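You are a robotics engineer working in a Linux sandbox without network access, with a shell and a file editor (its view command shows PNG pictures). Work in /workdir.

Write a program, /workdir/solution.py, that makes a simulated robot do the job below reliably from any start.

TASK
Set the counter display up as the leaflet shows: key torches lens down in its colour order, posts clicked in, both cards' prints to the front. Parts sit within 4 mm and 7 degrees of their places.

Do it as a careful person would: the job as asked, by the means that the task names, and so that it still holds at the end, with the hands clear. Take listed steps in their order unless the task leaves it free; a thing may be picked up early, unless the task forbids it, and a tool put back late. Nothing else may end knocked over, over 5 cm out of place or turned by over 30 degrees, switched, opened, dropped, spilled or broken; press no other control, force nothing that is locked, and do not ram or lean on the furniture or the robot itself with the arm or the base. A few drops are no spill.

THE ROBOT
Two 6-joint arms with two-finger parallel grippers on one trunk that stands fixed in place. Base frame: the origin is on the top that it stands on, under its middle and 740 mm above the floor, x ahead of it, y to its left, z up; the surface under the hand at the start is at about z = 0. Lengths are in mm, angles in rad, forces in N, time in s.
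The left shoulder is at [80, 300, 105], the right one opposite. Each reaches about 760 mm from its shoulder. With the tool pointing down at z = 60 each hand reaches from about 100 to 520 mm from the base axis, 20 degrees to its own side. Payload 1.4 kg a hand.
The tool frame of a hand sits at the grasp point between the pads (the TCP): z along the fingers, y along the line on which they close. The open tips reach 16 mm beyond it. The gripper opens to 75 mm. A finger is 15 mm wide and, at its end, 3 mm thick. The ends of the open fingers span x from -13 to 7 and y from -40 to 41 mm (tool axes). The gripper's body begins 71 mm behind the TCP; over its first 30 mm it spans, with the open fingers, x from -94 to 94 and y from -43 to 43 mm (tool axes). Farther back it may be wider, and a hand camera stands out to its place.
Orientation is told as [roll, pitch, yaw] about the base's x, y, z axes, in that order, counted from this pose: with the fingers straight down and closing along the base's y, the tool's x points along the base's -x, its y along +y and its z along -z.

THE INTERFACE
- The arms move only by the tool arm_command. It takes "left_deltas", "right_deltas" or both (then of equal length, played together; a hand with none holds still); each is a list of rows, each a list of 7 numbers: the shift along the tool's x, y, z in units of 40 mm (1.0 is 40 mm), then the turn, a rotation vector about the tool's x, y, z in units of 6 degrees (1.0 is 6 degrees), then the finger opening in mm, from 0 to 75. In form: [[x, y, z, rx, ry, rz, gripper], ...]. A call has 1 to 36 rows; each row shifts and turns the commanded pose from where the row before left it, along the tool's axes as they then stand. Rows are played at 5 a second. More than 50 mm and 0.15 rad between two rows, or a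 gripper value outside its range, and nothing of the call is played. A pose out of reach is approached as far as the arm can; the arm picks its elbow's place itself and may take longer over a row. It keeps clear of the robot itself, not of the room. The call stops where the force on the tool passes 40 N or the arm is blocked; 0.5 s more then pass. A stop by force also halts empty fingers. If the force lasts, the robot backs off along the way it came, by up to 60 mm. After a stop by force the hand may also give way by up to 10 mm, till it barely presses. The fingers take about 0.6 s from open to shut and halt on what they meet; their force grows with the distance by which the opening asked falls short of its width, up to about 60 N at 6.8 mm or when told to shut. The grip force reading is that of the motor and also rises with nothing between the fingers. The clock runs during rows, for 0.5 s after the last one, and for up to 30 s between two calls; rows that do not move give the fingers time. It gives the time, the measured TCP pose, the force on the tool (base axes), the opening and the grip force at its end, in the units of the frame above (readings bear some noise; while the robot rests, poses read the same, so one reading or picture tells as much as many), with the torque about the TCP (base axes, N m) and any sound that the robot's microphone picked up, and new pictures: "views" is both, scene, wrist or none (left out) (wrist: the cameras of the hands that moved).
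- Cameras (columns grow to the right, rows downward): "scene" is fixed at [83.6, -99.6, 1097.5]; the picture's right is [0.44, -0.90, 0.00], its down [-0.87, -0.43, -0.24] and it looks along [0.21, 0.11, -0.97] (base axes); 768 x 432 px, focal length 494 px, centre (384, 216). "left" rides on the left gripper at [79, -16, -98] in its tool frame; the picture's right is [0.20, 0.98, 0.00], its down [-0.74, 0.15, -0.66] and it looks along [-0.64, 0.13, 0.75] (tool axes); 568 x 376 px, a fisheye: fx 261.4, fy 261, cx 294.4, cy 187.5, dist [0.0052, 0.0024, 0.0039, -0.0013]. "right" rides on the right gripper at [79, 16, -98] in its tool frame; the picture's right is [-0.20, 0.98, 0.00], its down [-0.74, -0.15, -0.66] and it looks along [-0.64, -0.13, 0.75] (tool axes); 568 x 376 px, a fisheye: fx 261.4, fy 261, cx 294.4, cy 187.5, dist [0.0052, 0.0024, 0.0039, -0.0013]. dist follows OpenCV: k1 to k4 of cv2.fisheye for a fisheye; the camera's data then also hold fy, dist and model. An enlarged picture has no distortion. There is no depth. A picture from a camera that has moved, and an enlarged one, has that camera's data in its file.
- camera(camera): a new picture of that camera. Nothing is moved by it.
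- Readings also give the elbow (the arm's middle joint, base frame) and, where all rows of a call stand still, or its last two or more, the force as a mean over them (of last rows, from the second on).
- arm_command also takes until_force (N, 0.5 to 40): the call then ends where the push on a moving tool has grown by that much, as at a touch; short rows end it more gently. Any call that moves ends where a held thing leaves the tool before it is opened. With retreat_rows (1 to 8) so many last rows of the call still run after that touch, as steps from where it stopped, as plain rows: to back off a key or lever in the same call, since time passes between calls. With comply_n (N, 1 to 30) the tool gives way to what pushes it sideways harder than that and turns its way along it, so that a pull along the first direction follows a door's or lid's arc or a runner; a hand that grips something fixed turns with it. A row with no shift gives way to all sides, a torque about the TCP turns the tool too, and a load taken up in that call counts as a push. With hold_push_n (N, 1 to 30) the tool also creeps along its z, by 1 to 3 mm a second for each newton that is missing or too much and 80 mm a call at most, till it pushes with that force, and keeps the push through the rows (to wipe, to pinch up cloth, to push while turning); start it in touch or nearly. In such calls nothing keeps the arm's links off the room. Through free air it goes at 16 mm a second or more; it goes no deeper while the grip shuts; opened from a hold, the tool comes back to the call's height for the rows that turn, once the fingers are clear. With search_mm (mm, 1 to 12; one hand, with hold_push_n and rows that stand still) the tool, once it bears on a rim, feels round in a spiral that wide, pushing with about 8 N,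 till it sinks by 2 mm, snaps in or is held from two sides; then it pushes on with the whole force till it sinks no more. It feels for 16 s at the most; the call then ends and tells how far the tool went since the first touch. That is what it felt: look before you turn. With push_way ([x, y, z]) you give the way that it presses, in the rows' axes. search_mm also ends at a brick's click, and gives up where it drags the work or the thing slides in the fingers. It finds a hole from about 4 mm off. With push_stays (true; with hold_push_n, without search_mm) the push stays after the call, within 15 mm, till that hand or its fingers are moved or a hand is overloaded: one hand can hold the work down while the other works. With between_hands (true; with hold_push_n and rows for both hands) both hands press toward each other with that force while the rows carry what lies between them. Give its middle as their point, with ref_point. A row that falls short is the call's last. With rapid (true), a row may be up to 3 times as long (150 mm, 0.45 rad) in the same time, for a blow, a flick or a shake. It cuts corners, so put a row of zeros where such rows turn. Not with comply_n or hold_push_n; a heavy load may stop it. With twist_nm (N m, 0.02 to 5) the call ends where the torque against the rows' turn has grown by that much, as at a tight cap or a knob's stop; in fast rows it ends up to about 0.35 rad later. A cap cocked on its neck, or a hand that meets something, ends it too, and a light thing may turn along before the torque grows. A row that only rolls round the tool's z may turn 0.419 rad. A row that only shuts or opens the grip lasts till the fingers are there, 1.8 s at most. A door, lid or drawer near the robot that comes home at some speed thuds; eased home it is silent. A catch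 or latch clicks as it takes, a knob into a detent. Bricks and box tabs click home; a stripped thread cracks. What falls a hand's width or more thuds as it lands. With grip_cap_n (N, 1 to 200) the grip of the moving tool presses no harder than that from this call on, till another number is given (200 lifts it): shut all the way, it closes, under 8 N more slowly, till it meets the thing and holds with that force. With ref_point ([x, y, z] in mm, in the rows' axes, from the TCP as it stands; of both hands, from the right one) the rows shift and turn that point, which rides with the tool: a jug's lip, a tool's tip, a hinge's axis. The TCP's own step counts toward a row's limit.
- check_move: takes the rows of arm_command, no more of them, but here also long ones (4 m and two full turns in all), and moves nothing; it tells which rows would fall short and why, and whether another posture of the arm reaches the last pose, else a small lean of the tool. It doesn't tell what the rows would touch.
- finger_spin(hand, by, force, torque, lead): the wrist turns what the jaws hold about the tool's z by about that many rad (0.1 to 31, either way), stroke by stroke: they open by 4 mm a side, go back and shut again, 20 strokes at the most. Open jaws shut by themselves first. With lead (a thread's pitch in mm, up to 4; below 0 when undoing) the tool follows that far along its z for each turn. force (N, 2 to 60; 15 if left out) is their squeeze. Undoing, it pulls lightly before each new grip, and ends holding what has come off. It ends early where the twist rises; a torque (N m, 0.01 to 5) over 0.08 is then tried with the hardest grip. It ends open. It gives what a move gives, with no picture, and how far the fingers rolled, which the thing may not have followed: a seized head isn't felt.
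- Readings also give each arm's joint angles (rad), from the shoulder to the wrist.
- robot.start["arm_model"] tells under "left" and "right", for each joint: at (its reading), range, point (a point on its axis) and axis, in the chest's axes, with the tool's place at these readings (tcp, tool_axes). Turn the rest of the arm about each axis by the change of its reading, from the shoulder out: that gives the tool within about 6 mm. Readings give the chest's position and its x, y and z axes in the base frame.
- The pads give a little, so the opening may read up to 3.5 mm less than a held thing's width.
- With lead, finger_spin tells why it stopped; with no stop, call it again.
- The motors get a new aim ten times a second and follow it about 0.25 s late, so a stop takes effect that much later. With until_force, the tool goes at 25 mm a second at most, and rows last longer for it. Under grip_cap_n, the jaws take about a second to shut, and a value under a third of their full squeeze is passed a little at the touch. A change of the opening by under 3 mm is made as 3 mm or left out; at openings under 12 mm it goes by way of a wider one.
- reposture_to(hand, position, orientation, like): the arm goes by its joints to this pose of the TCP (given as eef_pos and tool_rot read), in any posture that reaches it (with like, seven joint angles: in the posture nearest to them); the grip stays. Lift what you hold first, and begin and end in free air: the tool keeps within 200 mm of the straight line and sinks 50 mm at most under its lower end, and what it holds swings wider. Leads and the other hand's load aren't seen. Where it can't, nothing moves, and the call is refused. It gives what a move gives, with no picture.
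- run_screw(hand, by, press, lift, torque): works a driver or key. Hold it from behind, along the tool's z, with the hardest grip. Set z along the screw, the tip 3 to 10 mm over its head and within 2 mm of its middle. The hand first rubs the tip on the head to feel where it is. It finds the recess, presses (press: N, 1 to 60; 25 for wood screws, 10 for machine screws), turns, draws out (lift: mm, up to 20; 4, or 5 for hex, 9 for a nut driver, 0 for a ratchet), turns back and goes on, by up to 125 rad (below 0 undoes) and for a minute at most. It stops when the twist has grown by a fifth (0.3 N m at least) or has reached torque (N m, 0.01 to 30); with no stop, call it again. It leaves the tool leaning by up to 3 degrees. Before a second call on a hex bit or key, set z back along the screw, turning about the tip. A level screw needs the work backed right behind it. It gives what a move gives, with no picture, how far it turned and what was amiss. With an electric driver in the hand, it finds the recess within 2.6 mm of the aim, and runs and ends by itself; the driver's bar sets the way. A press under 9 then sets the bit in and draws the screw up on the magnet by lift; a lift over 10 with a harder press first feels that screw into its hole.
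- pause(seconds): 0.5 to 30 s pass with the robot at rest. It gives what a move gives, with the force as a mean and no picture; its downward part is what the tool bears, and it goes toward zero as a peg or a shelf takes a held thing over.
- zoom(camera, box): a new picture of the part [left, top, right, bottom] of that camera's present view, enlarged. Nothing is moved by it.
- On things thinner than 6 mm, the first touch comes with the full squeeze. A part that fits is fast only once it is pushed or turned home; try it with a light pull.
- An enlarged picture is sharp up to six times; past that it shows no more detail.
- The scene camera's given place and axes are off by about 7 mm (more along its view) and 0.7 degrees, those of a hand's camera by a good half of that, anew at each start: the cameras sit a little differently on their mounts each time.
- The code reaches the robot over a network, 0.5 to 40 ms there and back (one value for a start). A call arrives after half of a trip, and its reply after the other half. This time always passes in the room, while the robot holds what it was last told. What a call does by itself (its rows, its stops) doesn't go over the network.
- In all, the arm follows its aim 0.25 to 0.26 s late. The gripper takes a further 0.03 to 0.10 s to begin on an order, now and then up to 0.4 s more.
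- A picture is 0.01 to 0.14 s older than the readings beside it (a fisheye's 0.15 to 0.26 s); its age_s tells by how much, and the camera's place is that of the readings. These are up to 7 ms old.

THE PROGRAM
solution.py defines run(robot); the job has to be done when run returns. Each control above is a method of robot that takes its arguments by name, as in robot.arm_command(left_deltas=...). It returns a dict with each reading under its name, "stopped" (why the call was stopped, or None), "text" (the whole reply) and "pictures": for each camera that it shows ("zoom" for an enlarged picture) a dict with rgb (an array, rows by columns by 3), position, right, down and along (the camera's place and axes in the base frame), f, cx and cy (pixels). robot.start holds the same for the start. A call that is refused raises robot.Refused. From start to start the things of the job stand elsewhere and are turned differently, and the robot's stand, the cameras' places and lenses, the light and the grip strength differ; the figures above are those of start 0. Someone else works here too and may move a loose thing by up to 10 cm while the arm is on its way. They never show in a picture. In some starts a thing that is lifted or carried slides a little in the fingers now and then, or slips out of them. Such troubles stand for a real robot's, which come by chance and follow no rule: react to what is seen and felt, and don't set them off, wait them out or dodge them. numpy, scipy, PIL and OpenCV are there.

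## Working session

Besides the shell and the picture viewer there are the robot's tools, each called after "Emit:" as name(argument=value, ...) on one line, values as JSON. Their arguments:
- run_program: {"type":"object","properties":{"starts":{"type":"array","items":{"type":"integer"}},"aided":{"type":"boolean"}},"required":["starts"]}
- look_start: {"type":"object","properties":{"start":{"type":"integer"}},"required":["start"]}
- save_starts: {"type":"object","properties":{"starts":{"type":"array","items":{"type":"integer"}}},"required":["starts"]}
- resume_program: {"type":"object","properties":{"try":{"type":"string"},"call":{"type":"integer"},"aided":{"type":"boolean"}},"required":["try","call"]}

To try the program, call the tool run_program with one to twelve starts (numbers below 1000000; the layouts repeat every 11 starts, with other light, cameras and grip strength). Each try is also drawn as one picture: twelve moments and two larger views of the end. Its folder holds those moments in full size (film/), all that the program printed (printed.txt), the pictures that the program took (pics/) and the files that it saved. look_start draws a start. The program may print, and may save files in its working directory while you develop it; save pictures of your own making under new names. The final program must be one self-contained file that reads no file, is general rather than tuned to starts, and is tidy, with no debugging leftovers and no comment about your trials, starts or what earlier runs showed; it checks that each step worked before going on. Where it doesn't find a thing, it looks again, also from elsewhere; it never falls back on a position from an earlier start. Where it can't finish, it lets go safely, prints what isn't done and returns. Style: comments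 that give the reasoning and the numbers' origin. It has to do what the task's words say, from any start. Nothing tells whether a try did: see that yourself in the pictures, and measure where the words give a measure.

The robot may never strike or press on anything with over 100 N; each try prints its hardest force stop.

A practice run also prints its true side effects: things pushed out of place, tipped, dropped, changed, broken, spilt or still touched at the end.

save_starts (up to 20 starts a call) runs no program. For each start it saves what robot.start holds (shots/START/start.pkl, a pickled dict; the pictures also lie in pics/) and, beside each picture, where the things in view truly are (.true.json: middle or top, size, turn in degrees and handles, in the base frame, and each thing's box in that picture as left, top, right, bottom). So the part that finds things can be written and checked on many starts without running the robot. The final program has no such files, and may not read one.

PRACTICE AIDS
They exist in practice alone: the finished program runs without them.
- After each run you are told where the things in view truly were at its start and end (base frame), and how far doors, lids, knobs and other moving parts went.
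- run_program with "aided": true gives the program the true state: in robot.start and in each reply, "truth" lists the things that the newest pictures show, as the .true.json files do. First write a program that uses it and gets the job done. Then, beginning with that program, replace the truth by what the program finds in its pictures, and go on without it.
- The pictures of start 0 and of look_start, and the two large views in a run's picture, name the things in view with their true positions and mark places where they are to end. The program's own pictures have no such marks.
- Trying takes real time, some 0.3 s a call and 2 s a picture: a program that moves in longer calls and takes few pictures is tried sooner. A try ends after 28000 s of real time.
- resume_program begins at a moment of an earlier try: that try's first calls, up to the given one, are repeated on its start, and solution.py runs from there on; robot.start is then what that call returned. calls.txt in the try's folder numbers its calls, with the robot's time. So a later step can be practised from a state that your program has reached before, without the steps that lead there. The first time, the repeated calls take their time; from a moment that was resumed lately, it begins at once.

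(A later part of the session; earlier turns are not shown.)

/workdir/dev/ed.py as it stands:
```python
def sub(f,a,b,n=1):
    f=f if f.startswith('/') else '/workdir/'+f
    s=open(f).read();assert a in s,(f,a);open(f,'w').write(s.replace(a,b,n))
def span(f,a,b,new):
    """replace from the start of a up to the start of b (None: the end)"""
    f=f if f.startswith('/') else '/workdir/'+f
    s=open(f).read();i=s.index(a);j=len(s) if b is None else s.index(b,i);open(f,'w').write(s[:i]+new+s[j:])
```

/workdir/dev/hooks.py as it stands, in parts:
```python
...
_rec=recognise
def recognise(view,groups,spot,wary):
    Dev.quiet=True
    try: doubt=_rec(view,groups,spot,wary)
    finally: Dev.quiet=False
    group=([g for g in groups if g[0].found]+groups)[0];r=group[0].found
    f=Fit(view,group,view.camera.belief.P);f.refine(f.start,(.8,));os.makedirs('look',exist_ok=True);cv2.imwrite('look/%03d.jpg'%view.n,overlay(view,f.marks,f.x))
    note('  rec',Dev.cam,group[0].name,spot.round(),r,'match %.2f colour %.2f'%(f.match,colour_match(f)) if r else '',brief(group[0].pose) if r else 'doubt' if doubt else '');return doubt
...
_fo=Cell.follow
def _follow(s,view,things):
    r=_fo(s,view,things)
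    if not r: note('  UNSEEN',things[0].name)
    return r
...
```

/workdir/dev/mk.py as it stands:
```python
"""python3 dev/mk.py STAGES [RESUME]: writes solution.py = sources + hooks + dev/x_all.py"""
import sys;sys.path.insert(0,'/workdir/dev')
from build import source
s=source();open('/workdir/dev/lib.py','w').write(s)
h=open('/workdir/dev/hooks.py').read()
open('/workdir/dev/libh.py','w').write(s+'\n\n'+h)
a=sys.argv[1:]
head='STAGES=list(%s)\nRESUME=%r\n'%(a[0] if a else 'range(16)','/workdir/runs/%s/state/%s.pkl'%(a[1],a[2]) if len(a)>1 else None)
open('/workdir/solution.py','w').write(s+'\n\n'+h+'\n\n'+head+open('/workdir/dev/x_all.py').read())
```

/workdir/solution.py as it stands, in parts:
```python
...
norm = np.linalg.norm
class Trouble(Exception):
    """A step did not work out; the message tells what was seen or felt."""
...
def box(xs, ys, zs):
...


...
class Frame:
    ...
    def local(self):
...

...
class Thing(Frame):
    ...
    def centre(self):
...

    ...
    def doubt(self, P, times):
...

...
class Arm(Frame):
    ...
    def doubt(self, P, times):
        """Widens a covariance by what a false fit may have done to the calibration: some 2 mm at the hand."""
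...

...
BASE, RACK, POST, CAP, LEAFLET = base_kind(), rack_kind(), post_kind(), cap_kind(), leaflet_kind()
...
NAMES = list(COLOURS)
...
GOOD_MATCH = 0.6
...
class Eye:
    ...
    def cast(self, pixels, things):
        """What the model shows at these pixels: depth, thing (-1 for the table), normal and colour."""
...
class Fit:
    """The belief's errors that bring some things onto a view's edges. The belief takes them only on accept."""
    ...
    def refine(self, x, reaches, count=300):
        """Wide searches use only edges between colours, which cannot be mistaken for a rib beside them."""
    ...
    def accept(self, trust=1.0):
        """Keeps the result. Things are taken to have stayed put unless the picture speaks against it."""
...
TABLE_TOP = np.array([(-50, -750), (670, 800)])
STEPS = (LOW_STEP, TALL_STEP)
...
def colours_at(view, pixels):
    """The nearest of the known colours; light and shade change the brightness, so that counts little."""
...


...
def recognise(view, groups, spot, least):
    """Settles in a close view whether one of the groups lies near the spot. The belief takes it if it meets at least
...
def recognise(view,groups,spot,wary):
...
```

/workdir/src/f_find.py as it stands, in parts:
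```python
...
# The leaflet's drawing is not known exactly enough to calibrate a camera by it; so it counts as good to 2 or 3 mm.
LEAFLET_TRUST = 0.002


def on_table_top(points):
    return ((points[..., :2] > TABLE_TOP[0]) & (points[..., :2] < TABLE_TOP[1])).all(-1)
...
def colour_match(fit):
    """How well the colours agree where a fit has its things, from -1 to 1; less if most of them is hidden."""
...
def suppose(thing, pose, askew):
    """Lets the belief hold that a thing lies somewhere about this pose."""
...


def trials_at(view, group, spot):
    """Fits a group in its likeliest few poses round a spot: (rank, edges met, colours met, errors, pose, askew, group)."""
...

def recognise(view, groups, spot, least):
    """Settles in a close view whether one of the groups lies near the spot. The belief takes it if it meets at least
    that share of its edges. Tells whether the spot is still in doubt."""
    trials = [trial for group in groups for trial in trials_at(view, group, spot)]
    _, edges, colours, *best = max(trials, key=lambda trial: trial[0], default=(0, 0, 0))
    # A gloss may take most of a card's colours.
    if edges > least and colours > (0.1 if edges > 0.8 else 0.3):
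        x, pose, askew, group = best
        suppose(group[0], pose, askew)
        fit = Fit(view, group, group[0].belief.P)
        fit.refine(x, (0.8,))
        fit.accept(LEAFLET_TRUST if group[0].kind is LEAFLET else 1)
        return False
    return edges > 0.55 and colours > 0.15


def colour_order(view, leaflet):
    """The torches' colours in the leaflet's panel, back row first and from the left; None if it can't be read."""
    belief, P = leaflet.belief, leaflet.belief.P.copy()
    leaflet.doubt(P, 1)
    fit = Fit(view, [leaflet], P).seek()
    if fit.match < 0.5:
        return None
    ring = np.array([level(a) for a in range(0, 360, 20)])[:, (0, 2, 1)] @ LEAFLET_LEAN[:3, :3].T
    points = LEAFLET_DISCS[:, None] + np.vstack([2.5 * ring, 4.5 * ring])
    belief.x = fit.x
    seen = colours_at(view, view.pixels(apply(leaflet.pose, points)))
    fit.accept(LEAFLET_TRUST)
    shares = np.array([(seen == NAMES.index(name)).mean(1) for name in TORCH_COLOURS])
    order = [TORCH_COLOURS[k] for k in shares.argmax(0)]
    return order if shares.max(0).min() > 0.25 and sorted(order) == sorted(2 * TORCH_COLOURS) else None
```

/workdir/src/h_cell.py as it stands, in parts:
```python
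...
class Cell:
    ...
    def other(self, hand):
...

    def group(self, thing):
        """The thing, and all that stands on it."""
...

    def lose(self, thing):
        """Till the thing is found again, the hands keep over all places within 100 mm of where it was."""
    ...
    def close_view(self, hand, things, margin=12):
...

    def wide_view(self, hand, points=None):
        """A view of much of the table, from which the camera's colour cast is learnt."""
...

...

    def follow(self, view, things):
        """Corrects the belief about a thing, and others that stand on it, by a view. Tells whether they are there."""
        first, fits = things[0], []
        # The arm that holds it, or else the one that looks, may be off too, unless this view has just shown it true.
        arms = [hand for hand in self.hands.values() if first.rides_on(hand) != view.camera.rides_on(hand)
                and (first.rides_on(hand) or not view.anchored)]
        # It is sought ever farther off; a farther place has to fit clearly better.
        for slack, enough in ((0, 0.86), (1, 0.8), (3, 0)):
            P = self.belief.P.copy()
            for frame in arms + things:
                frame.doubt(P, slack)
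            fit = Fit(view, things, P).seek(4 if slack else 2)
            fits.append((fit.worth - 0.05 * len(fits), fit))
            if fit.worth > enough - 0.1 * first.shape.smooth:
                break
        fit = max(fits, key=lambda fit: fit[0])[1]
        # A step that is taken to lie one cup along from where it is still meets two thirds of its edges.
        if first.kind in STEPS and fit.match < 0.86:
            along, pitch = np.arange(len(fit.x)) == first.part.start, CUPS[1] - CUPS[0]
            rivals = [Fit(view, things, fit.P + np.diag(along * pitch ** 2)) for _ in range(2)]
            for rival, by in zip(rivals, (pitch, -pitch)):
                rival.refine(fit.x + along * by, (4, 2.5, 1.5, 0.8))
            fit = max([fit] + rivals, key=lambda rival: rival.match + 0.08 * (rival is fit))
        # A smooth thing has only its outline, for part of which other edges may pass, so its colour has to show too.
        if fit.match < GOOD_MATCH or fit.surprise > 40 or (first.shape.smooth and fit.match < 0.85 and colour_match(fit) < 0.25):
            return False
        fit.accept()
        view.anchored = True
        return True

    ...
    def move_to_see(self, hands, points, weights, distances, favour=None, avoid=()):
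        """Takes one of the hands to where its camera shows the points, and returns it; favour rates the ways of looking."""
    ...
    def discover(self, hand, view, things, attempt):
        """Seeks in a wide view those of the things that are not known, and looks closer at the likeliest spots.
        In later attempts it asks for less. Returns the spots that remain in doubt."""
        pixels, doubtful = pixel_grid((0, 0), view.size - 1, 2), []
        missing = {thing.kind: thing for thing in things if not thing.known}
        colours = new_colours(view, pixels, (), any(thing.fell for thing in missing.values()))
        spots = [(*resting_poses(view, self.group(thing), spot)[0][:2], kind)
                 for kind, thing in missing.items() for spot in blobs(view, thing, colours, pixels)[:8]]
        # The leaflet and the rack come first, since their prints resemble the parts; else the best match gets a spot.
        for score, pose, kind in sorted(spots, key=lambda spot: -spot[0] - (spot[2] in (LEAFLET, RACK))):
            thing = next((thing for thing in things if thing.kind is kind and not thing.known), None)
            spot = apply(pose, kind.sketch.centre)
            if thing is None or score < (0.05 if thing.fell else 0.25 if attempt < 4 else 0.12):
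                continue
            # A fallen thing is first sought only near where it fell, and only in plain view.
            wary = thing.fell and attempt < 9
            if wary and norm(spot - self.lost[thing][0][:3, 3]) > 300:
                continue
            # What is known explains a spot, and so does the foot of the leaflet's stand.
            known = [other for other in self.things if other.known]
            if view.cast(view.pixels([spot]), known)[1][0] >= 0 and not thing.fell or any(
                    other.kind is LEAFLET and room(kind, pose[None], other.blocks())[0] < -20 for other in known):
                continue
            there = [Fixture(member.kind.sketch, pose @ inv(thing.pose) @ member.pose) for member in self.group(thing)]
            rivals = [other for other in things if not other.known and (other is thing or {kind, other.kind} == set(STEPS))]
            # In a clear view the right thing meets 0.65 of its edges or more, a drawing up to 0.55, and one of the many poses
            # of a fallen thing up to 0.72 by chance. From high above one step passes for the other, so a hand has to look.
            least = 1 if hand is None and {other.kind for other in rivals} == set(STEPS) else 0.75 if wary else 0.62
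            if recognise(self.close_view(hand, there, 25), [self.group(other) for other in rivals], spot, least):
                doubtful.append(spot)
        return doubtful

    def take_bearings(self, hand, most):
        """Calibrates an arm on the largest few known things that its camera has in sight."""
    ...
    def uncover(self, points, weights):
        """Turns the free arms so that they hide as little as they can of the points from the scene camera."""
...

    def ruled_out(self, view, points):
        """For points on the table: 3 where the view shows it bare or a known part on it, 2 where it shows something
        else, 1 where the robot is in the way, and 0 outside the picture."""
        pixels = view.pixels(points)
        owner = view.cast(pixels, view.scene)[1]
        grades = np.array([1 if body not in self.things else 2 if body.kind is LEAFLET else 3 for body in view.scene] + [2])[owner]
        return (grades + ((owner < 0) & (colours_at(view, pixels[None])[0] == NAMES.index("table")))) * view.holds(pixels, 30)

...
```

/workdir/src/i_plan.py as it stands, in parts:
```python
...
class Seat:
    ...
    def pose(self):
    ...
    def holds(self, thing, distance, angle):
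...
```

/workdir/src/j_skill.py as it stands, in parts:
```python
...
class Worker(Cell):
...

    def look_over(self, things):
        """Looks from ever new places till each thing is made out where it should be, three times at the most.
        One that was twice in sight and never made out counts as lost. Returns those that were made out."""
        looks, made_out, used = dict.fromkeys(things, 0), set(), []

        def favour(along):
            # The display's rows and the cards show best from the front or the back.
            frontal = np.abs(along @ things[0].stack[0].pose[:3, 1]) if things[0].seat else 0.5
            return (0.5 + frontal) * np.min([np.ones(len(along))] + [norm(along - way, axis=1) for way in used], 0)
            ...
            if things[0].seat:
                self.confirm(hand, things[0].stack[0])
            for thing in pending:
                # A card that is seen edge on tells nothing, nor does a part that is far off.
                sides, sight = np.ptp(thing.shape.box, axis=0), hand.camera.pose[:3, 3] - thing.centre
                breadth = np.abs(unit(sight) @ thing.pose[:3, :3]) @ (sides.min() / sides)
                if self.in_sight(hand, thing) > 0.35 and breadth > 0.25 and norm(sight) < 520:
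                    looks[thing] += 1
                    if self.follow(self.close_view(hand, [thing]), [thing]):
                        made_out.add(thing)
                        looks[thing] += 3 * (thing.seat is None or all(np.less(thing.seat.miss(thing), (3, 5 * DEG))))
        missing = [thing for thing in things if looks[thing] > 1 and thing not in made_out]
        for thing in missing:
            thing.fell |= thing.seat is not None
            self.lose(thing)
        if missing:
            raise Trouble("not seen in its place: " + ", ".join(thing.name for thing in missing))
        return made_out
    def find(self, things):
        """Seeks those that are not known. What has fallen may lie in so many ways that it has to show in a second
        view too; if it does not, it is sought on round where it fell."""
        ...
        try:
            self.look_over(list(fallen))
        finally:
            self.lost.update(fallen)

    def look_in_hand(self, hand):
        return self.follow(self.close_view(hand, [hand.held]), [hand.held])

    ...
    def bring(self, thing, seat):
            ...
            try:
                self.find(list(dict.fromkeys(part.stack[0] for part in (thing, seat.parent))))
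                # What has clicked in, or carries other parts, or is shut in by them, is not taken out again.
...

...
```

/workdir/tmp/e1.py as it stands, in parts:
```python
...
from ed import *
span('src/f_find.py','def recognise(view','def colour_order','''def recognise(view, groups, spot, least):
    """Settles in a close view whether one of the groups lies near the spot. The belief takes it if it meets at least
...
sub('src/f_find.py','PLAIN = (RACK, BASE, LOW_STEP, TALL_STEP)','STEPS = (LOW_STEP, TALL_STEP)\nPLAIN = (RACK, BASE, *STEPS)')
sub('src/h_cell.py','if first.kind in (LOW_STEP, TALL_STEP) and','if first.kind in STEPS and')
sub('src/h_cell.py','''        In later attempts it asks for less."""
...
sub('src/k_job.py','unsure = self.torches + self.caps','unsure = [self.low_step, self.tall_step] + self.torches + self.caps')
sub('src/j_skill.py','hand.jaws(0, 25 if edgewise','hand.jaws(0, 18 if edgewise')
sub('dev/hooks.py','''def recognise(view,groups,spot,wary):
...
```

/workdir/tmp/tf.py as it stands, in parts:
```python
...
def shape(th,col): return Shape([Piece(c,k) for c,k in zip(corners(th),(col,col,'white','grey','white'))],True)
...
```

View /workdir/dev/v.png

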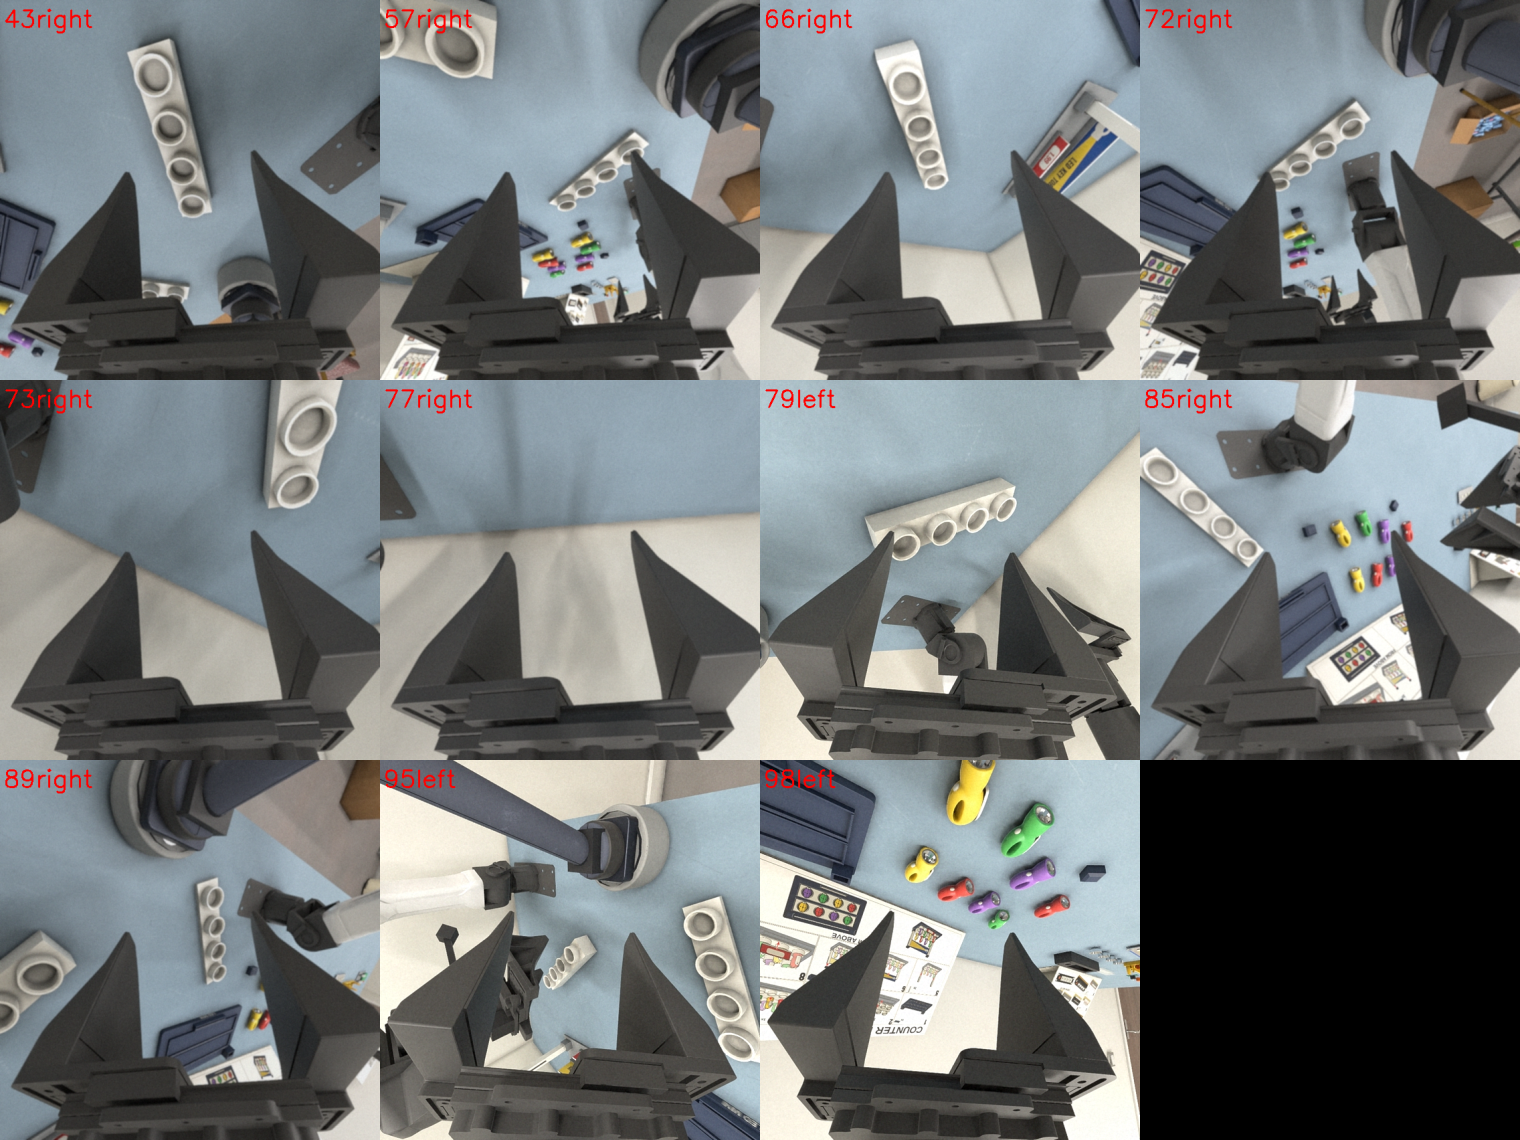

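```bash
cd /workdir; python3 - <<'E'
import sys;sys.path.insert(0,'/workdir/dev')
from ed import *
sub('src/h_cell.py','Returns the spots that remain in doubt.','Returns the kinds and spots that remain in doubt.')
span('src/h_cell.py','            # In a clear view the right thing meets','        return doubtful','''            # From high above one step passes for the other, so a hand has to look. In a clear view the right thing meets
            # 0.65 of its edges or more, a drawing up to 0.55, and one of the many poses of a fallen thing up to 0.72.
            if hand is None and {other.kind for other in rivals} == set(STEPS) or recognise(
                    self.close_view(hand, there, 25), [self.group(other) for other in rivals], spot, 0.75 if wary else 0.62):
                doubtful.append((kind, spot))
''')
span('src/h_cell.py','    def ruled_out(self',None,'''    def oversight(self, hand, view, points):
        """The chance that a thing at each of these points on the table would have been missed in a view."""
        pixels = view.pixels(points)
        owner = view.cast(pixels, view.scene)[1]
        chance = np.array([0.9 if body not in self.things else 0.35 if body.kind is LEAFLET else 0.15 for body in view.scene] + [0.35])[owner]
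        chance[(owner < 0) & (colours_at(view, pixels[None])[0] == NAMES.index("table"))] = 0.15
        if hand:
            chance = np.maximum(chance, np.clip(norm(points - view.camera.pose[:3, 3], axis=1) / 300 - 1.5, 0, 1))
        return np.where(view.holds(pixels, 30), chance, 1)

    def search(self, things):
        """Finds things by the scene camera and the free hands' cameras in turn, each time looking where none has yet."""
        points = box(np.arange(20, 640, 40), np.arange(TABLE_TOP[0, 1] + 70, self.far_left or 720, 40), [10])

        def around(spot, radius):
            return np.exp(-(norm(points - spot, axis=1) / radius) ** 2)

        reach = np.min([norm(points - hand.local[:3, 3], axis=1) for hand in self.hands.values()], 0)
        weights, hints, followed = np.where((reach > 80) & (reach < 620), 0.01, 0.001), [], []
        weights += sum(around(self.lost[thing][0][:3, 3], 110) for thing in things if thing in self.lost)
        for attempt in range(27):
            missing = [thing for thing in things if not thing.known]
            if not missing:
                return
            if attempt == 11 and any(thing.kind in STEPS for thing in missing):
                # It may have been taken for the other step.
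                for step in [thing for thing in self.things if thing.kind in STEPS and thing.known and thing.parent is None]:
                    self.lose(step)
            known = [thing.centre for thing in self.things if thing.known]
            hints = [(kind, spot) for kind, spot in hints if any(thing.kind is kind for thing in missing)
                     and all(norm(spot - centre) > 40 for centre in known) and sum(norm(spot - other) < 60 for other in followed) < 2]
            # The job's things lie near each other.
            likely = weights * (0.2 + np.max([0 * weights] + [around(centre, 250) for centre in known], 0))
            try:
                if attempt % 3 == 0 or attempt == 1:
                    self.uncover(points, likely)
                    hand, zones = None, [box((0, 620), (y - 300, y + 300), (0, 100)) for y in (-400, 50, 500)]
                else:
                    if hints:
                        followed.append(hints.pop(0)[1])
                        likely = around(followed[-1], 80)
                    hand, zones = self.move_to_see([hand for hand in self.hands.values() if hand.held is None], points, likely, (260, 480)), [None]
                    self.take_bearings(hand, 2)
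            except NoWay:
                weights = np.sqrt(weights * weights.max())
                continue
            missed = 1
            for zone in zones:
                view = self.wide_view(hand, zone)
                hints += self.discover(hand, view, missing, attempt)
                missed = np.minimum(missed, self.oversight(hand, view, points))
            # A thing is made out best where all of it shows, so a point's worst neighbour counts too.
            weights *= np.sqrt(missed * [missed[norm(points - point, axis=1) < 60].max() for point in points])
            if self.far_left is None:
                # The job's things stand clear of the side wall, the rack by 310 mm or more.
                self.side_wall = min([self.side_wall] + [thing.centre[1] - (310 if thing.kind is RACK else 180) for thing in things if thing.known])
        if not all(thing.known for thing in things):
            raise Trouble("not found: " + ", ".join(thing.name for thing in things if not thing.known))
''')
E
python3 dev/mk.py; python3 -c "import runpy;runpy.run_path('solution.py')"; cat src/i_plan.py
```

```text
# ----------------------------------------------------------------------------
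# Choosing hands and grasps
# ----------------------------------------------------------------------------
class Seat:
    """Where a part belongs: its pose on a parent, how deep it goes in there, other parts that guide it, and
    how high above its place a catch holds it till it is pressed."""

    def __init__(self, parent, local, depth, guides=(), catch=0.0):
        self.parent, self.local, self.depth, self.guides, self.catch = parent, local, depth, guides, catch
        self.clicked = False

    @property
    def pose(self):
        return self.parent.pose @ self.local

    def miss(self, thing):
        """How far a thing's middle and its turn are off."""
        middle = shift(*thing.shape.centre)
        return min((apart(self.pose @ twin @ middle, thing.pose @ middle) for twin in thing.kind.twins), key=lambda m: m[1])

    def receive(self, thing):
        slack = CAUGHT if self.catch else SPUN if thing.shape.smooth else LIFTED
        spun = yaw_of(inv(self.pose) @ thing.pose) * thing.shape.smooth
        thing.put(self.pose @ shift(z=self.catch * (not self.clicked)) @ turn(z=spun), slack / 2, slack, self.parent)
        thing.seat = self

    def holds(self, thing, distance, angle):
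        fast = self.clicked or not self.catch
        return thing.seat is self and thing.known and fast and all(np.less(self.miss(thing), (distance, angle * DEG)))


def shortfall(value, least, ample):
    """A cost that is 0 from ample on, grows to 4 at least, and bars what lies under that."""
    return np.where(value > least, 4 * (np.maximum(ample - value, 0) / (ample - least)) ** 2, np.inf)


def room(kind, poses, blocks):
    """The gap between a thing at these poses and some blocks, up to 150 mm."""
    return Obstacles(blocks, -np.inf).clearance(apply(poses, kind.points), 0, 150)


class Plan:
    """The next step that brings a thing toward its seat.

    Working back from the seat, it keeps for each hand and grasp the cost of finishing and the step that begins
    it: setting the thing in, handing it over, or laying it on the table to take it anew. A torch lies on the
    flats by which it has to be set in, and many parts lie out of the reach of the hand that sets them.
    After a failure, chance costs up to whim keep it from trying the same again."""

    def __init__(self, cell, thing, whim=0.0, without=()):
        self.cell, self.thing, self.whim = cell, thing, whim
        self.holder = thing.parent if isinstance(thing.parent, Hand) else None
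        self.grasps = thing.kind.grasps + (thing.kind.makeshifts if self.holder is None else [self.holder.grasp()])
        self.tools, self.widths, self.openings, costs = map(np.array, zip(*self.grasps))
        self.blocks = cell.fixed_blocks() + cell.thing_blocks([thing, *without])
        self.obstacles = Obstacles(self.blocks)
        own = Obstacles(placed(inv(thing.pose), [b for member in cell.group(thing) for b in member.blocks()]), -np.inf)
        self.costs = {}
        for hand in cell.hands.values():
            gaps = np.minimum(hand.hand_clearance(self.tools, own, self.openings, True),
                              hand.hand_clearance(self.tools, own, self.widths + 8, True))
            self.costs[hand] = np.where(gaps > 1, costs + whim * cell.random.random(len(costs)), np.inf)
            if self.holder:
                self.costs[hand][-1] = 0 if hand is self.holder else np.inf

    def access(self, hand, poses, lift, openings):
        """What it costs to have the thing at each pose in each grasp, and lifted from there (poses x grasps)."""
        tools = np.asarray(poses)[:, None] @ self.tools
        able = np.isfinite(self.costs[hand]) & (apply(tools, (-44, 0, -100))[..., 2] > 50)
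        q = hand.posture(np.array([tools[able], moved(tools[able], lift * Z)]))
        costs, openings = shortfall(leeway(q).min(0), 0.03, 0.25), np.broadcast_to(openings, able.shape)[able]
        for refused in hand.refusals:
            costs += 8 * (np.abs(q[0] - refused).max(1) < 0.2)
        reached = np.flatnonzero(np.isfinite(costs))
        for k in np.array_split(reached, range(1000, len(reached), 1000)) if len(reached) else ():
            costs[k] += shortfall(np.minimum(hand.clearance(q[0, k], self.obstacles, openings[k], True),
                                             hand.clearance(q[1, k], self.obstacles, openings[k]) + 1), 0.8, 6)
        result = np.full(able.shape, np.inf)
        result[able] = costs
        return result + self.whim * self.cell.random.random((len(result), 1))

    def taking(self, hand, poses, lift=30):
        return self.access(hand, poses, lift, self.openings) + self.costs[hand]

    def leaving(self, hand, poses, lift=30):
        return self.access(hand, poses, lift, released(self.widths))

    def picking(self, hand):
        """What each grasp costs where the thing is now. Where room is short, the fingers open less."""
        poses, lift = [self.thing.pose], self.thing.seat.depth + 15 if self.thing.seat else 30
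        return np.minimum(self.taking(hand, poses, lift), self.leaving(hand, poses, lift) + self.costs[hand] + 3)[0]

    def weakness(self, hand, poses):
        """A cost for the grasps in which the hand can't press hard on the thing at these poses."""
        q = np.nan_to_num(hand.posture(np.asarray(poses)[:, None] @ self.tools))
        return (46 - hand.strength(q, poses[0][:3, 3])) / 6

    def offer(self, hand, costs, step):
        """Keeps the best of some ways to finish (ways x grasps) where they beat the ones known."""
        for grasp in np.flatnonzero(costs.min(0) < self.finish[hand]):
            way = costs[:, grasp].argmin()
            self.finish[hand][grasp], self.steps[hand][grasp] = costs[way, grasp], step(way)

    def handovers(self, giver, taker, wanted):
        """Tries poses in the air between the arms, for the taker's best grasps and the giver's wanted ones."""
        random, worth = self.cell.random, self.finish[taker] + self.costs[taker]
        if not (wanted.any() and np.isfinite(worth).any()):
            return
        tools = moved(np.tile(np.eye(4), (2500, 1, 1)), random.uniform((150, -110, 90), (340, 110, 210), (2500, 3)))
        tools[:, :3, :3] = Rotation.from_quat(random.normal(size=(2500, 4))).as_matrix()
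        back = shift(*40 * FINGER_BACK)
        costs = shortfall(leeway(taker.posture(np.array([tools, tools @ back]))).min(0), 0.05, 0.3)
        tools, costs = tools[np.isfinite(costs)], costs[np.isfinite(costs)]
        for second in [k for k in np.argsort(worth)[:8] if np.isfinite(worth[k])]:
            hand = Obstacles(placed(self.tools[second], taker.hand_blocks(self.openings[second])), -np.inf)
            pair = shortfall(giver.hand_clearance(self.tools, hand, released(self.widths), True), 3, 12)
            firsts, poses = np.flatnonzero(np.isfinite(pair) & wanted), tools @ inv(self.tools[second])
            held = poses[:, None] @ self.tools[firsts]
            q = giver.posture(np.array([held, held @ back]))
            total = np.full((len(poses), len(self.tools)), np.inf)
            total[:, firsts] = shortfall(leeway(q).min(0), 0.05, 0.3) + costs[:, None] + pair[firsts] + worth[second] + 4
            # The rest of the arms is checked only for the best few poses of each grasp.
            checked = np.full(total.shape, np.inf)
            for k, first in enumerate(firsts):
                best = [way for way in np.argsort(total[:, first])[:6] if total[way, first] < self.finish[giver][first]]
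                if best:
                    gaps = np.minimum(giver.clearance(q[0, best, k], self.obstacles, 75),
                                      taker.clearance(taker.posture(tools[best]), self.obstacles, 75))
                    checked[best, first] = total[best, first] + shortfall(gaps, 15, 35)
            self.offer(giver, checked, lambda way: ("hand over", poses[way], self.grasps[second]))

    def set_downs(self):
        """Tries free places on the table, in each rest in which the thing is no more than twice as high as wide."""
        kind, random, finish = self.thing.kind, self.cell.random, {hand: costs.copy() for hand, costs in self.finish.items()}
        for rest, oddness in zip(kind.rests, kind.oddness):
            size = np.ptp(apply(rest, kind.shape.box), axis=0)
            if size[2] > 2 * size[:2].min():
                continue
            x, y, yaw = random.uniform((150, -450, 0), (470, 450, 2 * np.pi), (900, 3)).T
            poses = on_table(x, y, yaw) @ shift(*-apply(rest, kind.shape.centre)[:2]) @ rest
            costs = shortfall(room(kind, poses, self.blocks), 20, 55) + 10 * oddness + 6
            best = np.argsort(costs)[:min(200, np.isfinite(costs).sum())]
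            if len(best):
                poses, costs = poses[best], costs[best]
                costs += np.min([(self.taking(hand, poses) + finish[hand]).min(1) for hand in finish], 0)
                for hand in finish:
                    self.offer(hand, self.leaving(hand, poses) + costs[:, None], lambda way: ("lay down", poses[way]))

    def aim_for(self, seat):
        """Begins with the grasps in which a hand can set the thing in directly."""
        twins, flats = self.thing.kind.twins, self.thing.kind.flats
        unsteady = np.zeros(len(self.tools)) if flats is None else 30.0 * (np.abs(self.tools[:, :3, 1] @ flats) < 0.9)
        if self.holder:
            unsteady[-1] += 6 * self.holder.failures
        self.finish, self.steps = {hand: np.full(len(self.tools), np.inf) for hand in self.costs}, {hand: {} for hand in self.costs}
        for hand in self.costs:
            poses = [seat.pose @ twin for twin in twins]
            costs = self.leaving(hand, poses, seat.depth + 12) + unsteady + (self.weakness(hand, poses) if seat.catch else 0)
            self.offer(hand, costs, lambda way: ("set in", seat, twins[way]))

    def next_step(self, seat):
        """The hand, and what it is to do: (hand, "take", grasp) or the step that begins the cheapest finish."""
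        thing, hands = self.thing, list(self.costs)
        if self.holder:
            begin = {hand: np.r_[np.full(len(self.tools) - 1, np.inf), self.costs[hand][-1]] for hand in hands}
        else:
            begin = {hand: self.picking(hand) for hand in hands}
        # A makeshift is worth following up only if it reaches the thing where it is now.
        for hand in hands:
            self.costs[hand][(np.arange(len(self.tools)) >= len(thing.kind.grasps)) & np.isinf(begin[hand])] = np.inf
        self.aim_for(seat)
        # Each round lets the thing change hands or grasps once more; that is worth it only while the way is dear.
        for limit in (7, 16, 26, np.inf):
            hand = min(hands, key=lambda hand: (begin[hand] + self.finish[hand]).min())
            grasp = (begin[hand] + self.finish[hand]).argmin()
            self.cost = begin[hand][grasp] + self.finish[hand][grasp]
            if self.cost < limit:
                return (hand, *(self.steps[hand][grasp] if self.holder else ("take", self.grasps[grasp])))
            if limit < 20:
                for giver, taker in (hands, hands[::-1]):
                    self.handovers(giver, taker, np.isfinite(begin[giver] if limit < 10 else self.costs[giver]))
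            if 10 < limit < np.inf:
                self.set_downs()
        raise NoWay(f"no grasp brings the {thing.name} to its place")
```

```bash
cd /workdir; cat dev/dsum.py; cat dev/x_drop.py; for r in runs/033_start*; do echo $r; grep "rec .*card .* True" $r/log.txt | cut -c1-150 | head -8; done
```

```text
"""python3 dev/dsum.py RUN [STARTS]: what followed each injected drop"""
import sys,glob,re,itertools
run=sys.argv[1];want=sys.argv[2:]
for d in sorted(glob.glob('/workdir/runs/%s_start*'%run),key=lambda d:int(d.split('start')[-1])):
    k=d.split('start')[-1]
    if want and k not in want: continue
    L=open(d+'/log.txt').read().split('\n');print('== start',k)
    on=False;out=[]
    for l in L:
        if 'DROP' in l: on=True
        if on and ('SAY' in l or 'DROP' in l or ' PLAN ' in l or 'DONE' in l or (' rec ' in l and 'True' in l) or 'STATE end' in l): out.append(l)
    last=None;n=0
    for l in out:
        key=l.split("] ",1)[-1][:38]
        if key==last: n+=1;continue
        if n: print('      x',n+1)
        n=0;last=key;print('  ',l[:135])
    if n: print('      x',n+1)
# drops injected in practice
class Drop: rng=None;done=set();left=None
_cmd=Hand.command
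def _command(s,poses,opening=None,**o):
    if Drop.left is not None and s.held is not None and opening is None and not o:
        if Drop.left+2<=len(poses):
            k=Drop.left;Drop.left=None;t=s.held
            steps=[to_vector(inv(a)@b) for a,b in zip([s.aim]+poses,poses[:k+2])]
            rows=[[*map(float,d[:3]/40),*map(float,d[3:]/(6*DEG)),0. if i<k else min(75.,s.held_width+5)] for i,d in enumerate(steps)]
            s.cell.call('arm_command',**{s.side+'_deltas':rows});s.aim=poses[k+1]
            note('DROP',t.name,brief(t.pose))
            _cmd(s,[s.aim]*2,0)
            note('DROP did not leave');return _cmd(s,poses[k+2:] or [s.aim],0)
        Drop.left=max(0,Drop.left-len(poses))
    return _cmd(s,poses,opening,**o)
Hand.command=_command
_grip=Worker.grip
def _grip2(s,hand,thing,grasp):
    _grip(s,hand,thing,grasp)
    if thing.name in DROPS and thing not in Drop.done and Drop.rng.random()<CHANCE:
        Drop.left=int(Drop.rng.integers(2,17))
    Drop.done.add(thing)
Worker.grip=_grip2
_x_run=run
def _work(s):
    Drop.rng=np.random.default_rng(int(abs(s.robot.start['pictures']['scene']['position'][0])*1000)+int(time.time()))
    s.survey();s.read_leaflet();s.place_base()
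    for k in STAGES:
        try: s.fill(*s.places[k])
        except Trouble as e:
            print('GAVE UP',e);dump();s.withdraw()
            if k in(0,1,10,11): break
    s.return_rack()
Job.work=_work
runs/033_start75
[138 c308 752s]   rec scene header card [346. -72.   2.] True match 0.97 colour 0.66 (315 -81 9 | -96 2 -77)
runs/033_start76
[239 c449 1086s]   rec scene header card [ 522. -397.    2.] True match 0.72 colour 0.56 (501 -407 -1 | -5 -3 -77)
[298 c521 1276s]   rec scene header card [ 521. -397.    2.] True match 0.72 colour 0.56 (501 -407 -1 | -5 -3 -77)
[373 c611 1506s]   rec scene header card [ 522. -398.    2.] True match 0.70 colour 0.56 (502 -407 -2 | -5 -3 -77)
[432 c681 1697s]   rec scene header card [ 521. -396.    2.] True match 0.74 colour 0.56 (501 -407 -2 | -5 -3 -77)
[504 c769 1909s]   rec right header card [ 519. -401.    2.] True match 0.86 colour 0.68 (490 -411 9 | -96 1 -73)
[529 c853 2057s]   rec scene price card [ 385. -500.    2.] True match 0.98 colour 0.99 (401 -497 2 | 90 0 -86)
runs/033_start77
[99 c230 519s]   rec scene header card [637. -94.  30.] True match 0.91 colour 0.17 (646 -95 2 | 90 -0 -179)
[109 c253 655s]   rec scene price card [229. -59.  17.] True match 0.64 colour 0.34 (218 -71 42 | -10 1 -163)
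[228 c394 1282s]   rec scene price card [  29. -243.   15.] True match 0.71 colour 0.50 (20 -241 2 | 90 -0 89)
runs/033_start78
[130 c331 864s]   rec scene price card [ 358. -213.   15.] True match 0.98 colour 0.99 (353 -222 1 | 34 -0 179)
[140 c354 922s]   rec scene price card [ 357. -225.    2.] True match 0.83 colour 0.93 (353 -209 2 | 90 -0 13)
runs/033_start79
runs/033_start80
[129 c298 670s]   rec scene header card [ 422. -566.   30.] True match 0.94 colour 0.86 (403 -560 40 | 129 0 86)
runs/033_start81
[121 c290 749s]   rec scene header card [362. -66.   2.] True match 0.97 colour 0.99 (394 -67 2 | 90 0 -91)
[152 c398 1013s]   rec scene price card [356.  24.  15.] True match 0.92 colour 0.52 (342 -6 1 | -90 0 -54)
runs/033_start82
[160 c371 967s]   rec left price card [ 332. -607.    2.] True match 0.73 colour 0.36 (318 -597 2 | 90 0 67)
runs/033_start83
[128 c276 832s]   rec right header card [ 392. -341.    2.] True match 0.97 colour 1.00 (388 -369 74 | 90 41 -143)
[156 c352 1031s]   rec right price card [ 448. -434.    2.] True match 0.96 colour 0.99 (459 -446 8 | 102 -0 -134)
runs/033_start84
runs/033_start85
[117 c261 580s]   rec scene header card [ 384. -235.   16.] True match 0.62 colour 0.13 (371 -191 2 | 90 -0 55)
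[125 c283 696s]   rec scene price card [ 463. -214.    2.] True match 0.93 colour 0.99 (479 -222 2 | 90 -0 -121)
```

```bash
cd /workdir; python3 - <<'E'
import sys;sys.path.insert(0,'/workdir/dev')
from ed import *
span('src/f_find.py','def recognise(view','def colour_order','''def recognise(view, groups, spot, least):
    """Settles in a close view whether one of the groups lies near the spot. The belief takes it if the share of its
    edges met and half that of its colours come to the least. Tells whether the spot is still in doubt."""
    trials = [trial for group in groups for trial in trials_at(view, group, spot)]
    _, edges, colours, *best = max(trials, key=lambda trial: trial[0], default=(0, 0, 0))
    # In a clear view the right thing meets 0.65 of its edges or more, a drawing up to 0.55. A gloss may take its colours.
    if edges > 0.62 and colours > (0.1 if edges > 0.8 else 0.3) and edges + colours / 2 > least:
        x, pose, askew, group = best
        suppose(group[0], pose, askew)
        fit = Fit(view, group, group[0].belief.P)
        fit.refine(x, (0.8,))
        fit.accept(LEAFLET_TRUST if group[0].kind is LEAFLET else 1)
        return False
    return edges > 0.55 and colours > 0.15


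''')
span('src/h_cell.py','            # From high above one step passes','        return doubtful','''            # From high above one step passes for the other, so a hand has to look.
            if hand is None and {other.kind for other in rivals} == set(STEPS) or recognise(
                    self.close_view(hand, there, 25), [self.group(other) for other in rivals], spot, thing.fell * (BEYOND_CHANCE - attempt / 100)):
                doubtful.append((kind, spot))
''')
sub('src/h_cell.py','''            # A fallen thing is first sought only near where it fell, and only in plain view.
            wary = thing.fell and attempt < 9
            if wary and norm(''','''            # A fallen thing is first sought only near where it fell.
            if thing.fell and attempt < 9 and norm(''')
sub('src/f_find.py','LEAFLET_TRUST = 0.002\n','''LEAFLET_TRUST = 0.002
# Among the many poses of a fallen thing, one may by chance get up to 1.05 for its edges and half its colours.
BEYOND_CHANCE = 1.15
''')
sub('src/h_cell.py','''    def follow(self, view, things):
        """Corrects the belief about a thing, and others that stand on it, by a view. Tells whether they are there."""''','''    def follow(self, view, things, least=0.0):
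        """Corrects the belief about a thing, and others that stand on it, by a view. Tells whether they are there,
        for which their edges and half their colours may have to come to some least share."""''')
sub('src/h_cell.py','''        if fit.match < GOOD_MATCH or fit.surprise > 40 or (first.shape.smooth and fit.match < 0.85 and colour_match(fit) < 0.25):
            return False
''','''        if fit.match < GOOD_MATCH or fit.surprise > 40 or (first.shape.smooth and fit.match < 0.85 and colour_match(fit) < 0.25):
            return False
        if least and fit.match + colour_match(fit) / 2 < least:
            return False
''')
sub('src/j_skill.py','def look_over(self, things):','def look_over(self, things, least=0.0):')
sub('src/j_skill.py','if self.follow(self.close_view(hand, [thing]), [thing]):\n                        made_out','if self.follow(self.close_view(hand, [thing]), [thing], least):\n                        made_out')
span('src/j_skill.py','        try:\n            self.look_over(list(fallen))','    def look_in_hand','''        for thing, zone in fallen.items():
            with contextlib.suppress(Trouble):
                if self.look_over([thing], BEYOND_CHANCE - 0.15):
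                    continue
            thing.found, self.lost[thing] = False, zone
            raise Trouble(f"what was taken for the {thing.name} does not show in a second view")

''')
sub('dev/hooks.py','def _follow(s,view,things):\n    r=_fo(s,view,things)','def _follow(s,view,things,*a):\n    r=_fo(s,view,things,*a)')
E
python3 dev/mk.py; python3 -c "import runpy;runpy.run_path('solution.py')"; sed -n '/def find(self/,/def look_in_hand/p' src/j_skill.py
```

```text
    def find(self, things):
        """Seeks those that are not known. What has fallen may lie in so many ways that it has to show in a second
        view too; if it does not, it is sought on round where it fell."""
        fallen = {thing: self.lost[thing] for thing in things if thing.fell and not thing.known}
        self.search(things)
        for thing, zone in fallen.items():
            with contextlib.suppress(Trouble):
                if self.look_over([thing], BEYOND_CHANCE - 0.15):
                    continue
            thing.found, self.lost[thing] = False, zone
            raise Trouble(f"what was taken for the {thing.name} does not show in a second view")

    def look_in_hand(self, hand):
```

```bash
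cd /workdir; python3 - <<'E'
import sys;sys.path.insert(0,'/workdir/dev')
from ed import *
sub('src/j_skill.py','def find(self, things):','def find(self, things, failures):')
sub('src/j_skill.py','BEYOND_CHANCE - 0.15)','BEYOND_CHANCE - 0.1 - 0.04 * failures)')
sub('src/j_skill.py','for part in (thing, seat.parent))))','for part in (thing, seat.parent))), troubles)')
E
python3 dev/mk.py; echo "LIMIT=4200" >> solution.py; python3 -c "import runpy;runpy.run_path('solution.py')"; df -h /workdir | tail -1; du -sh runs
```

```text
/dev/vda        252G   28G   54G  34% /
26G	runs
```

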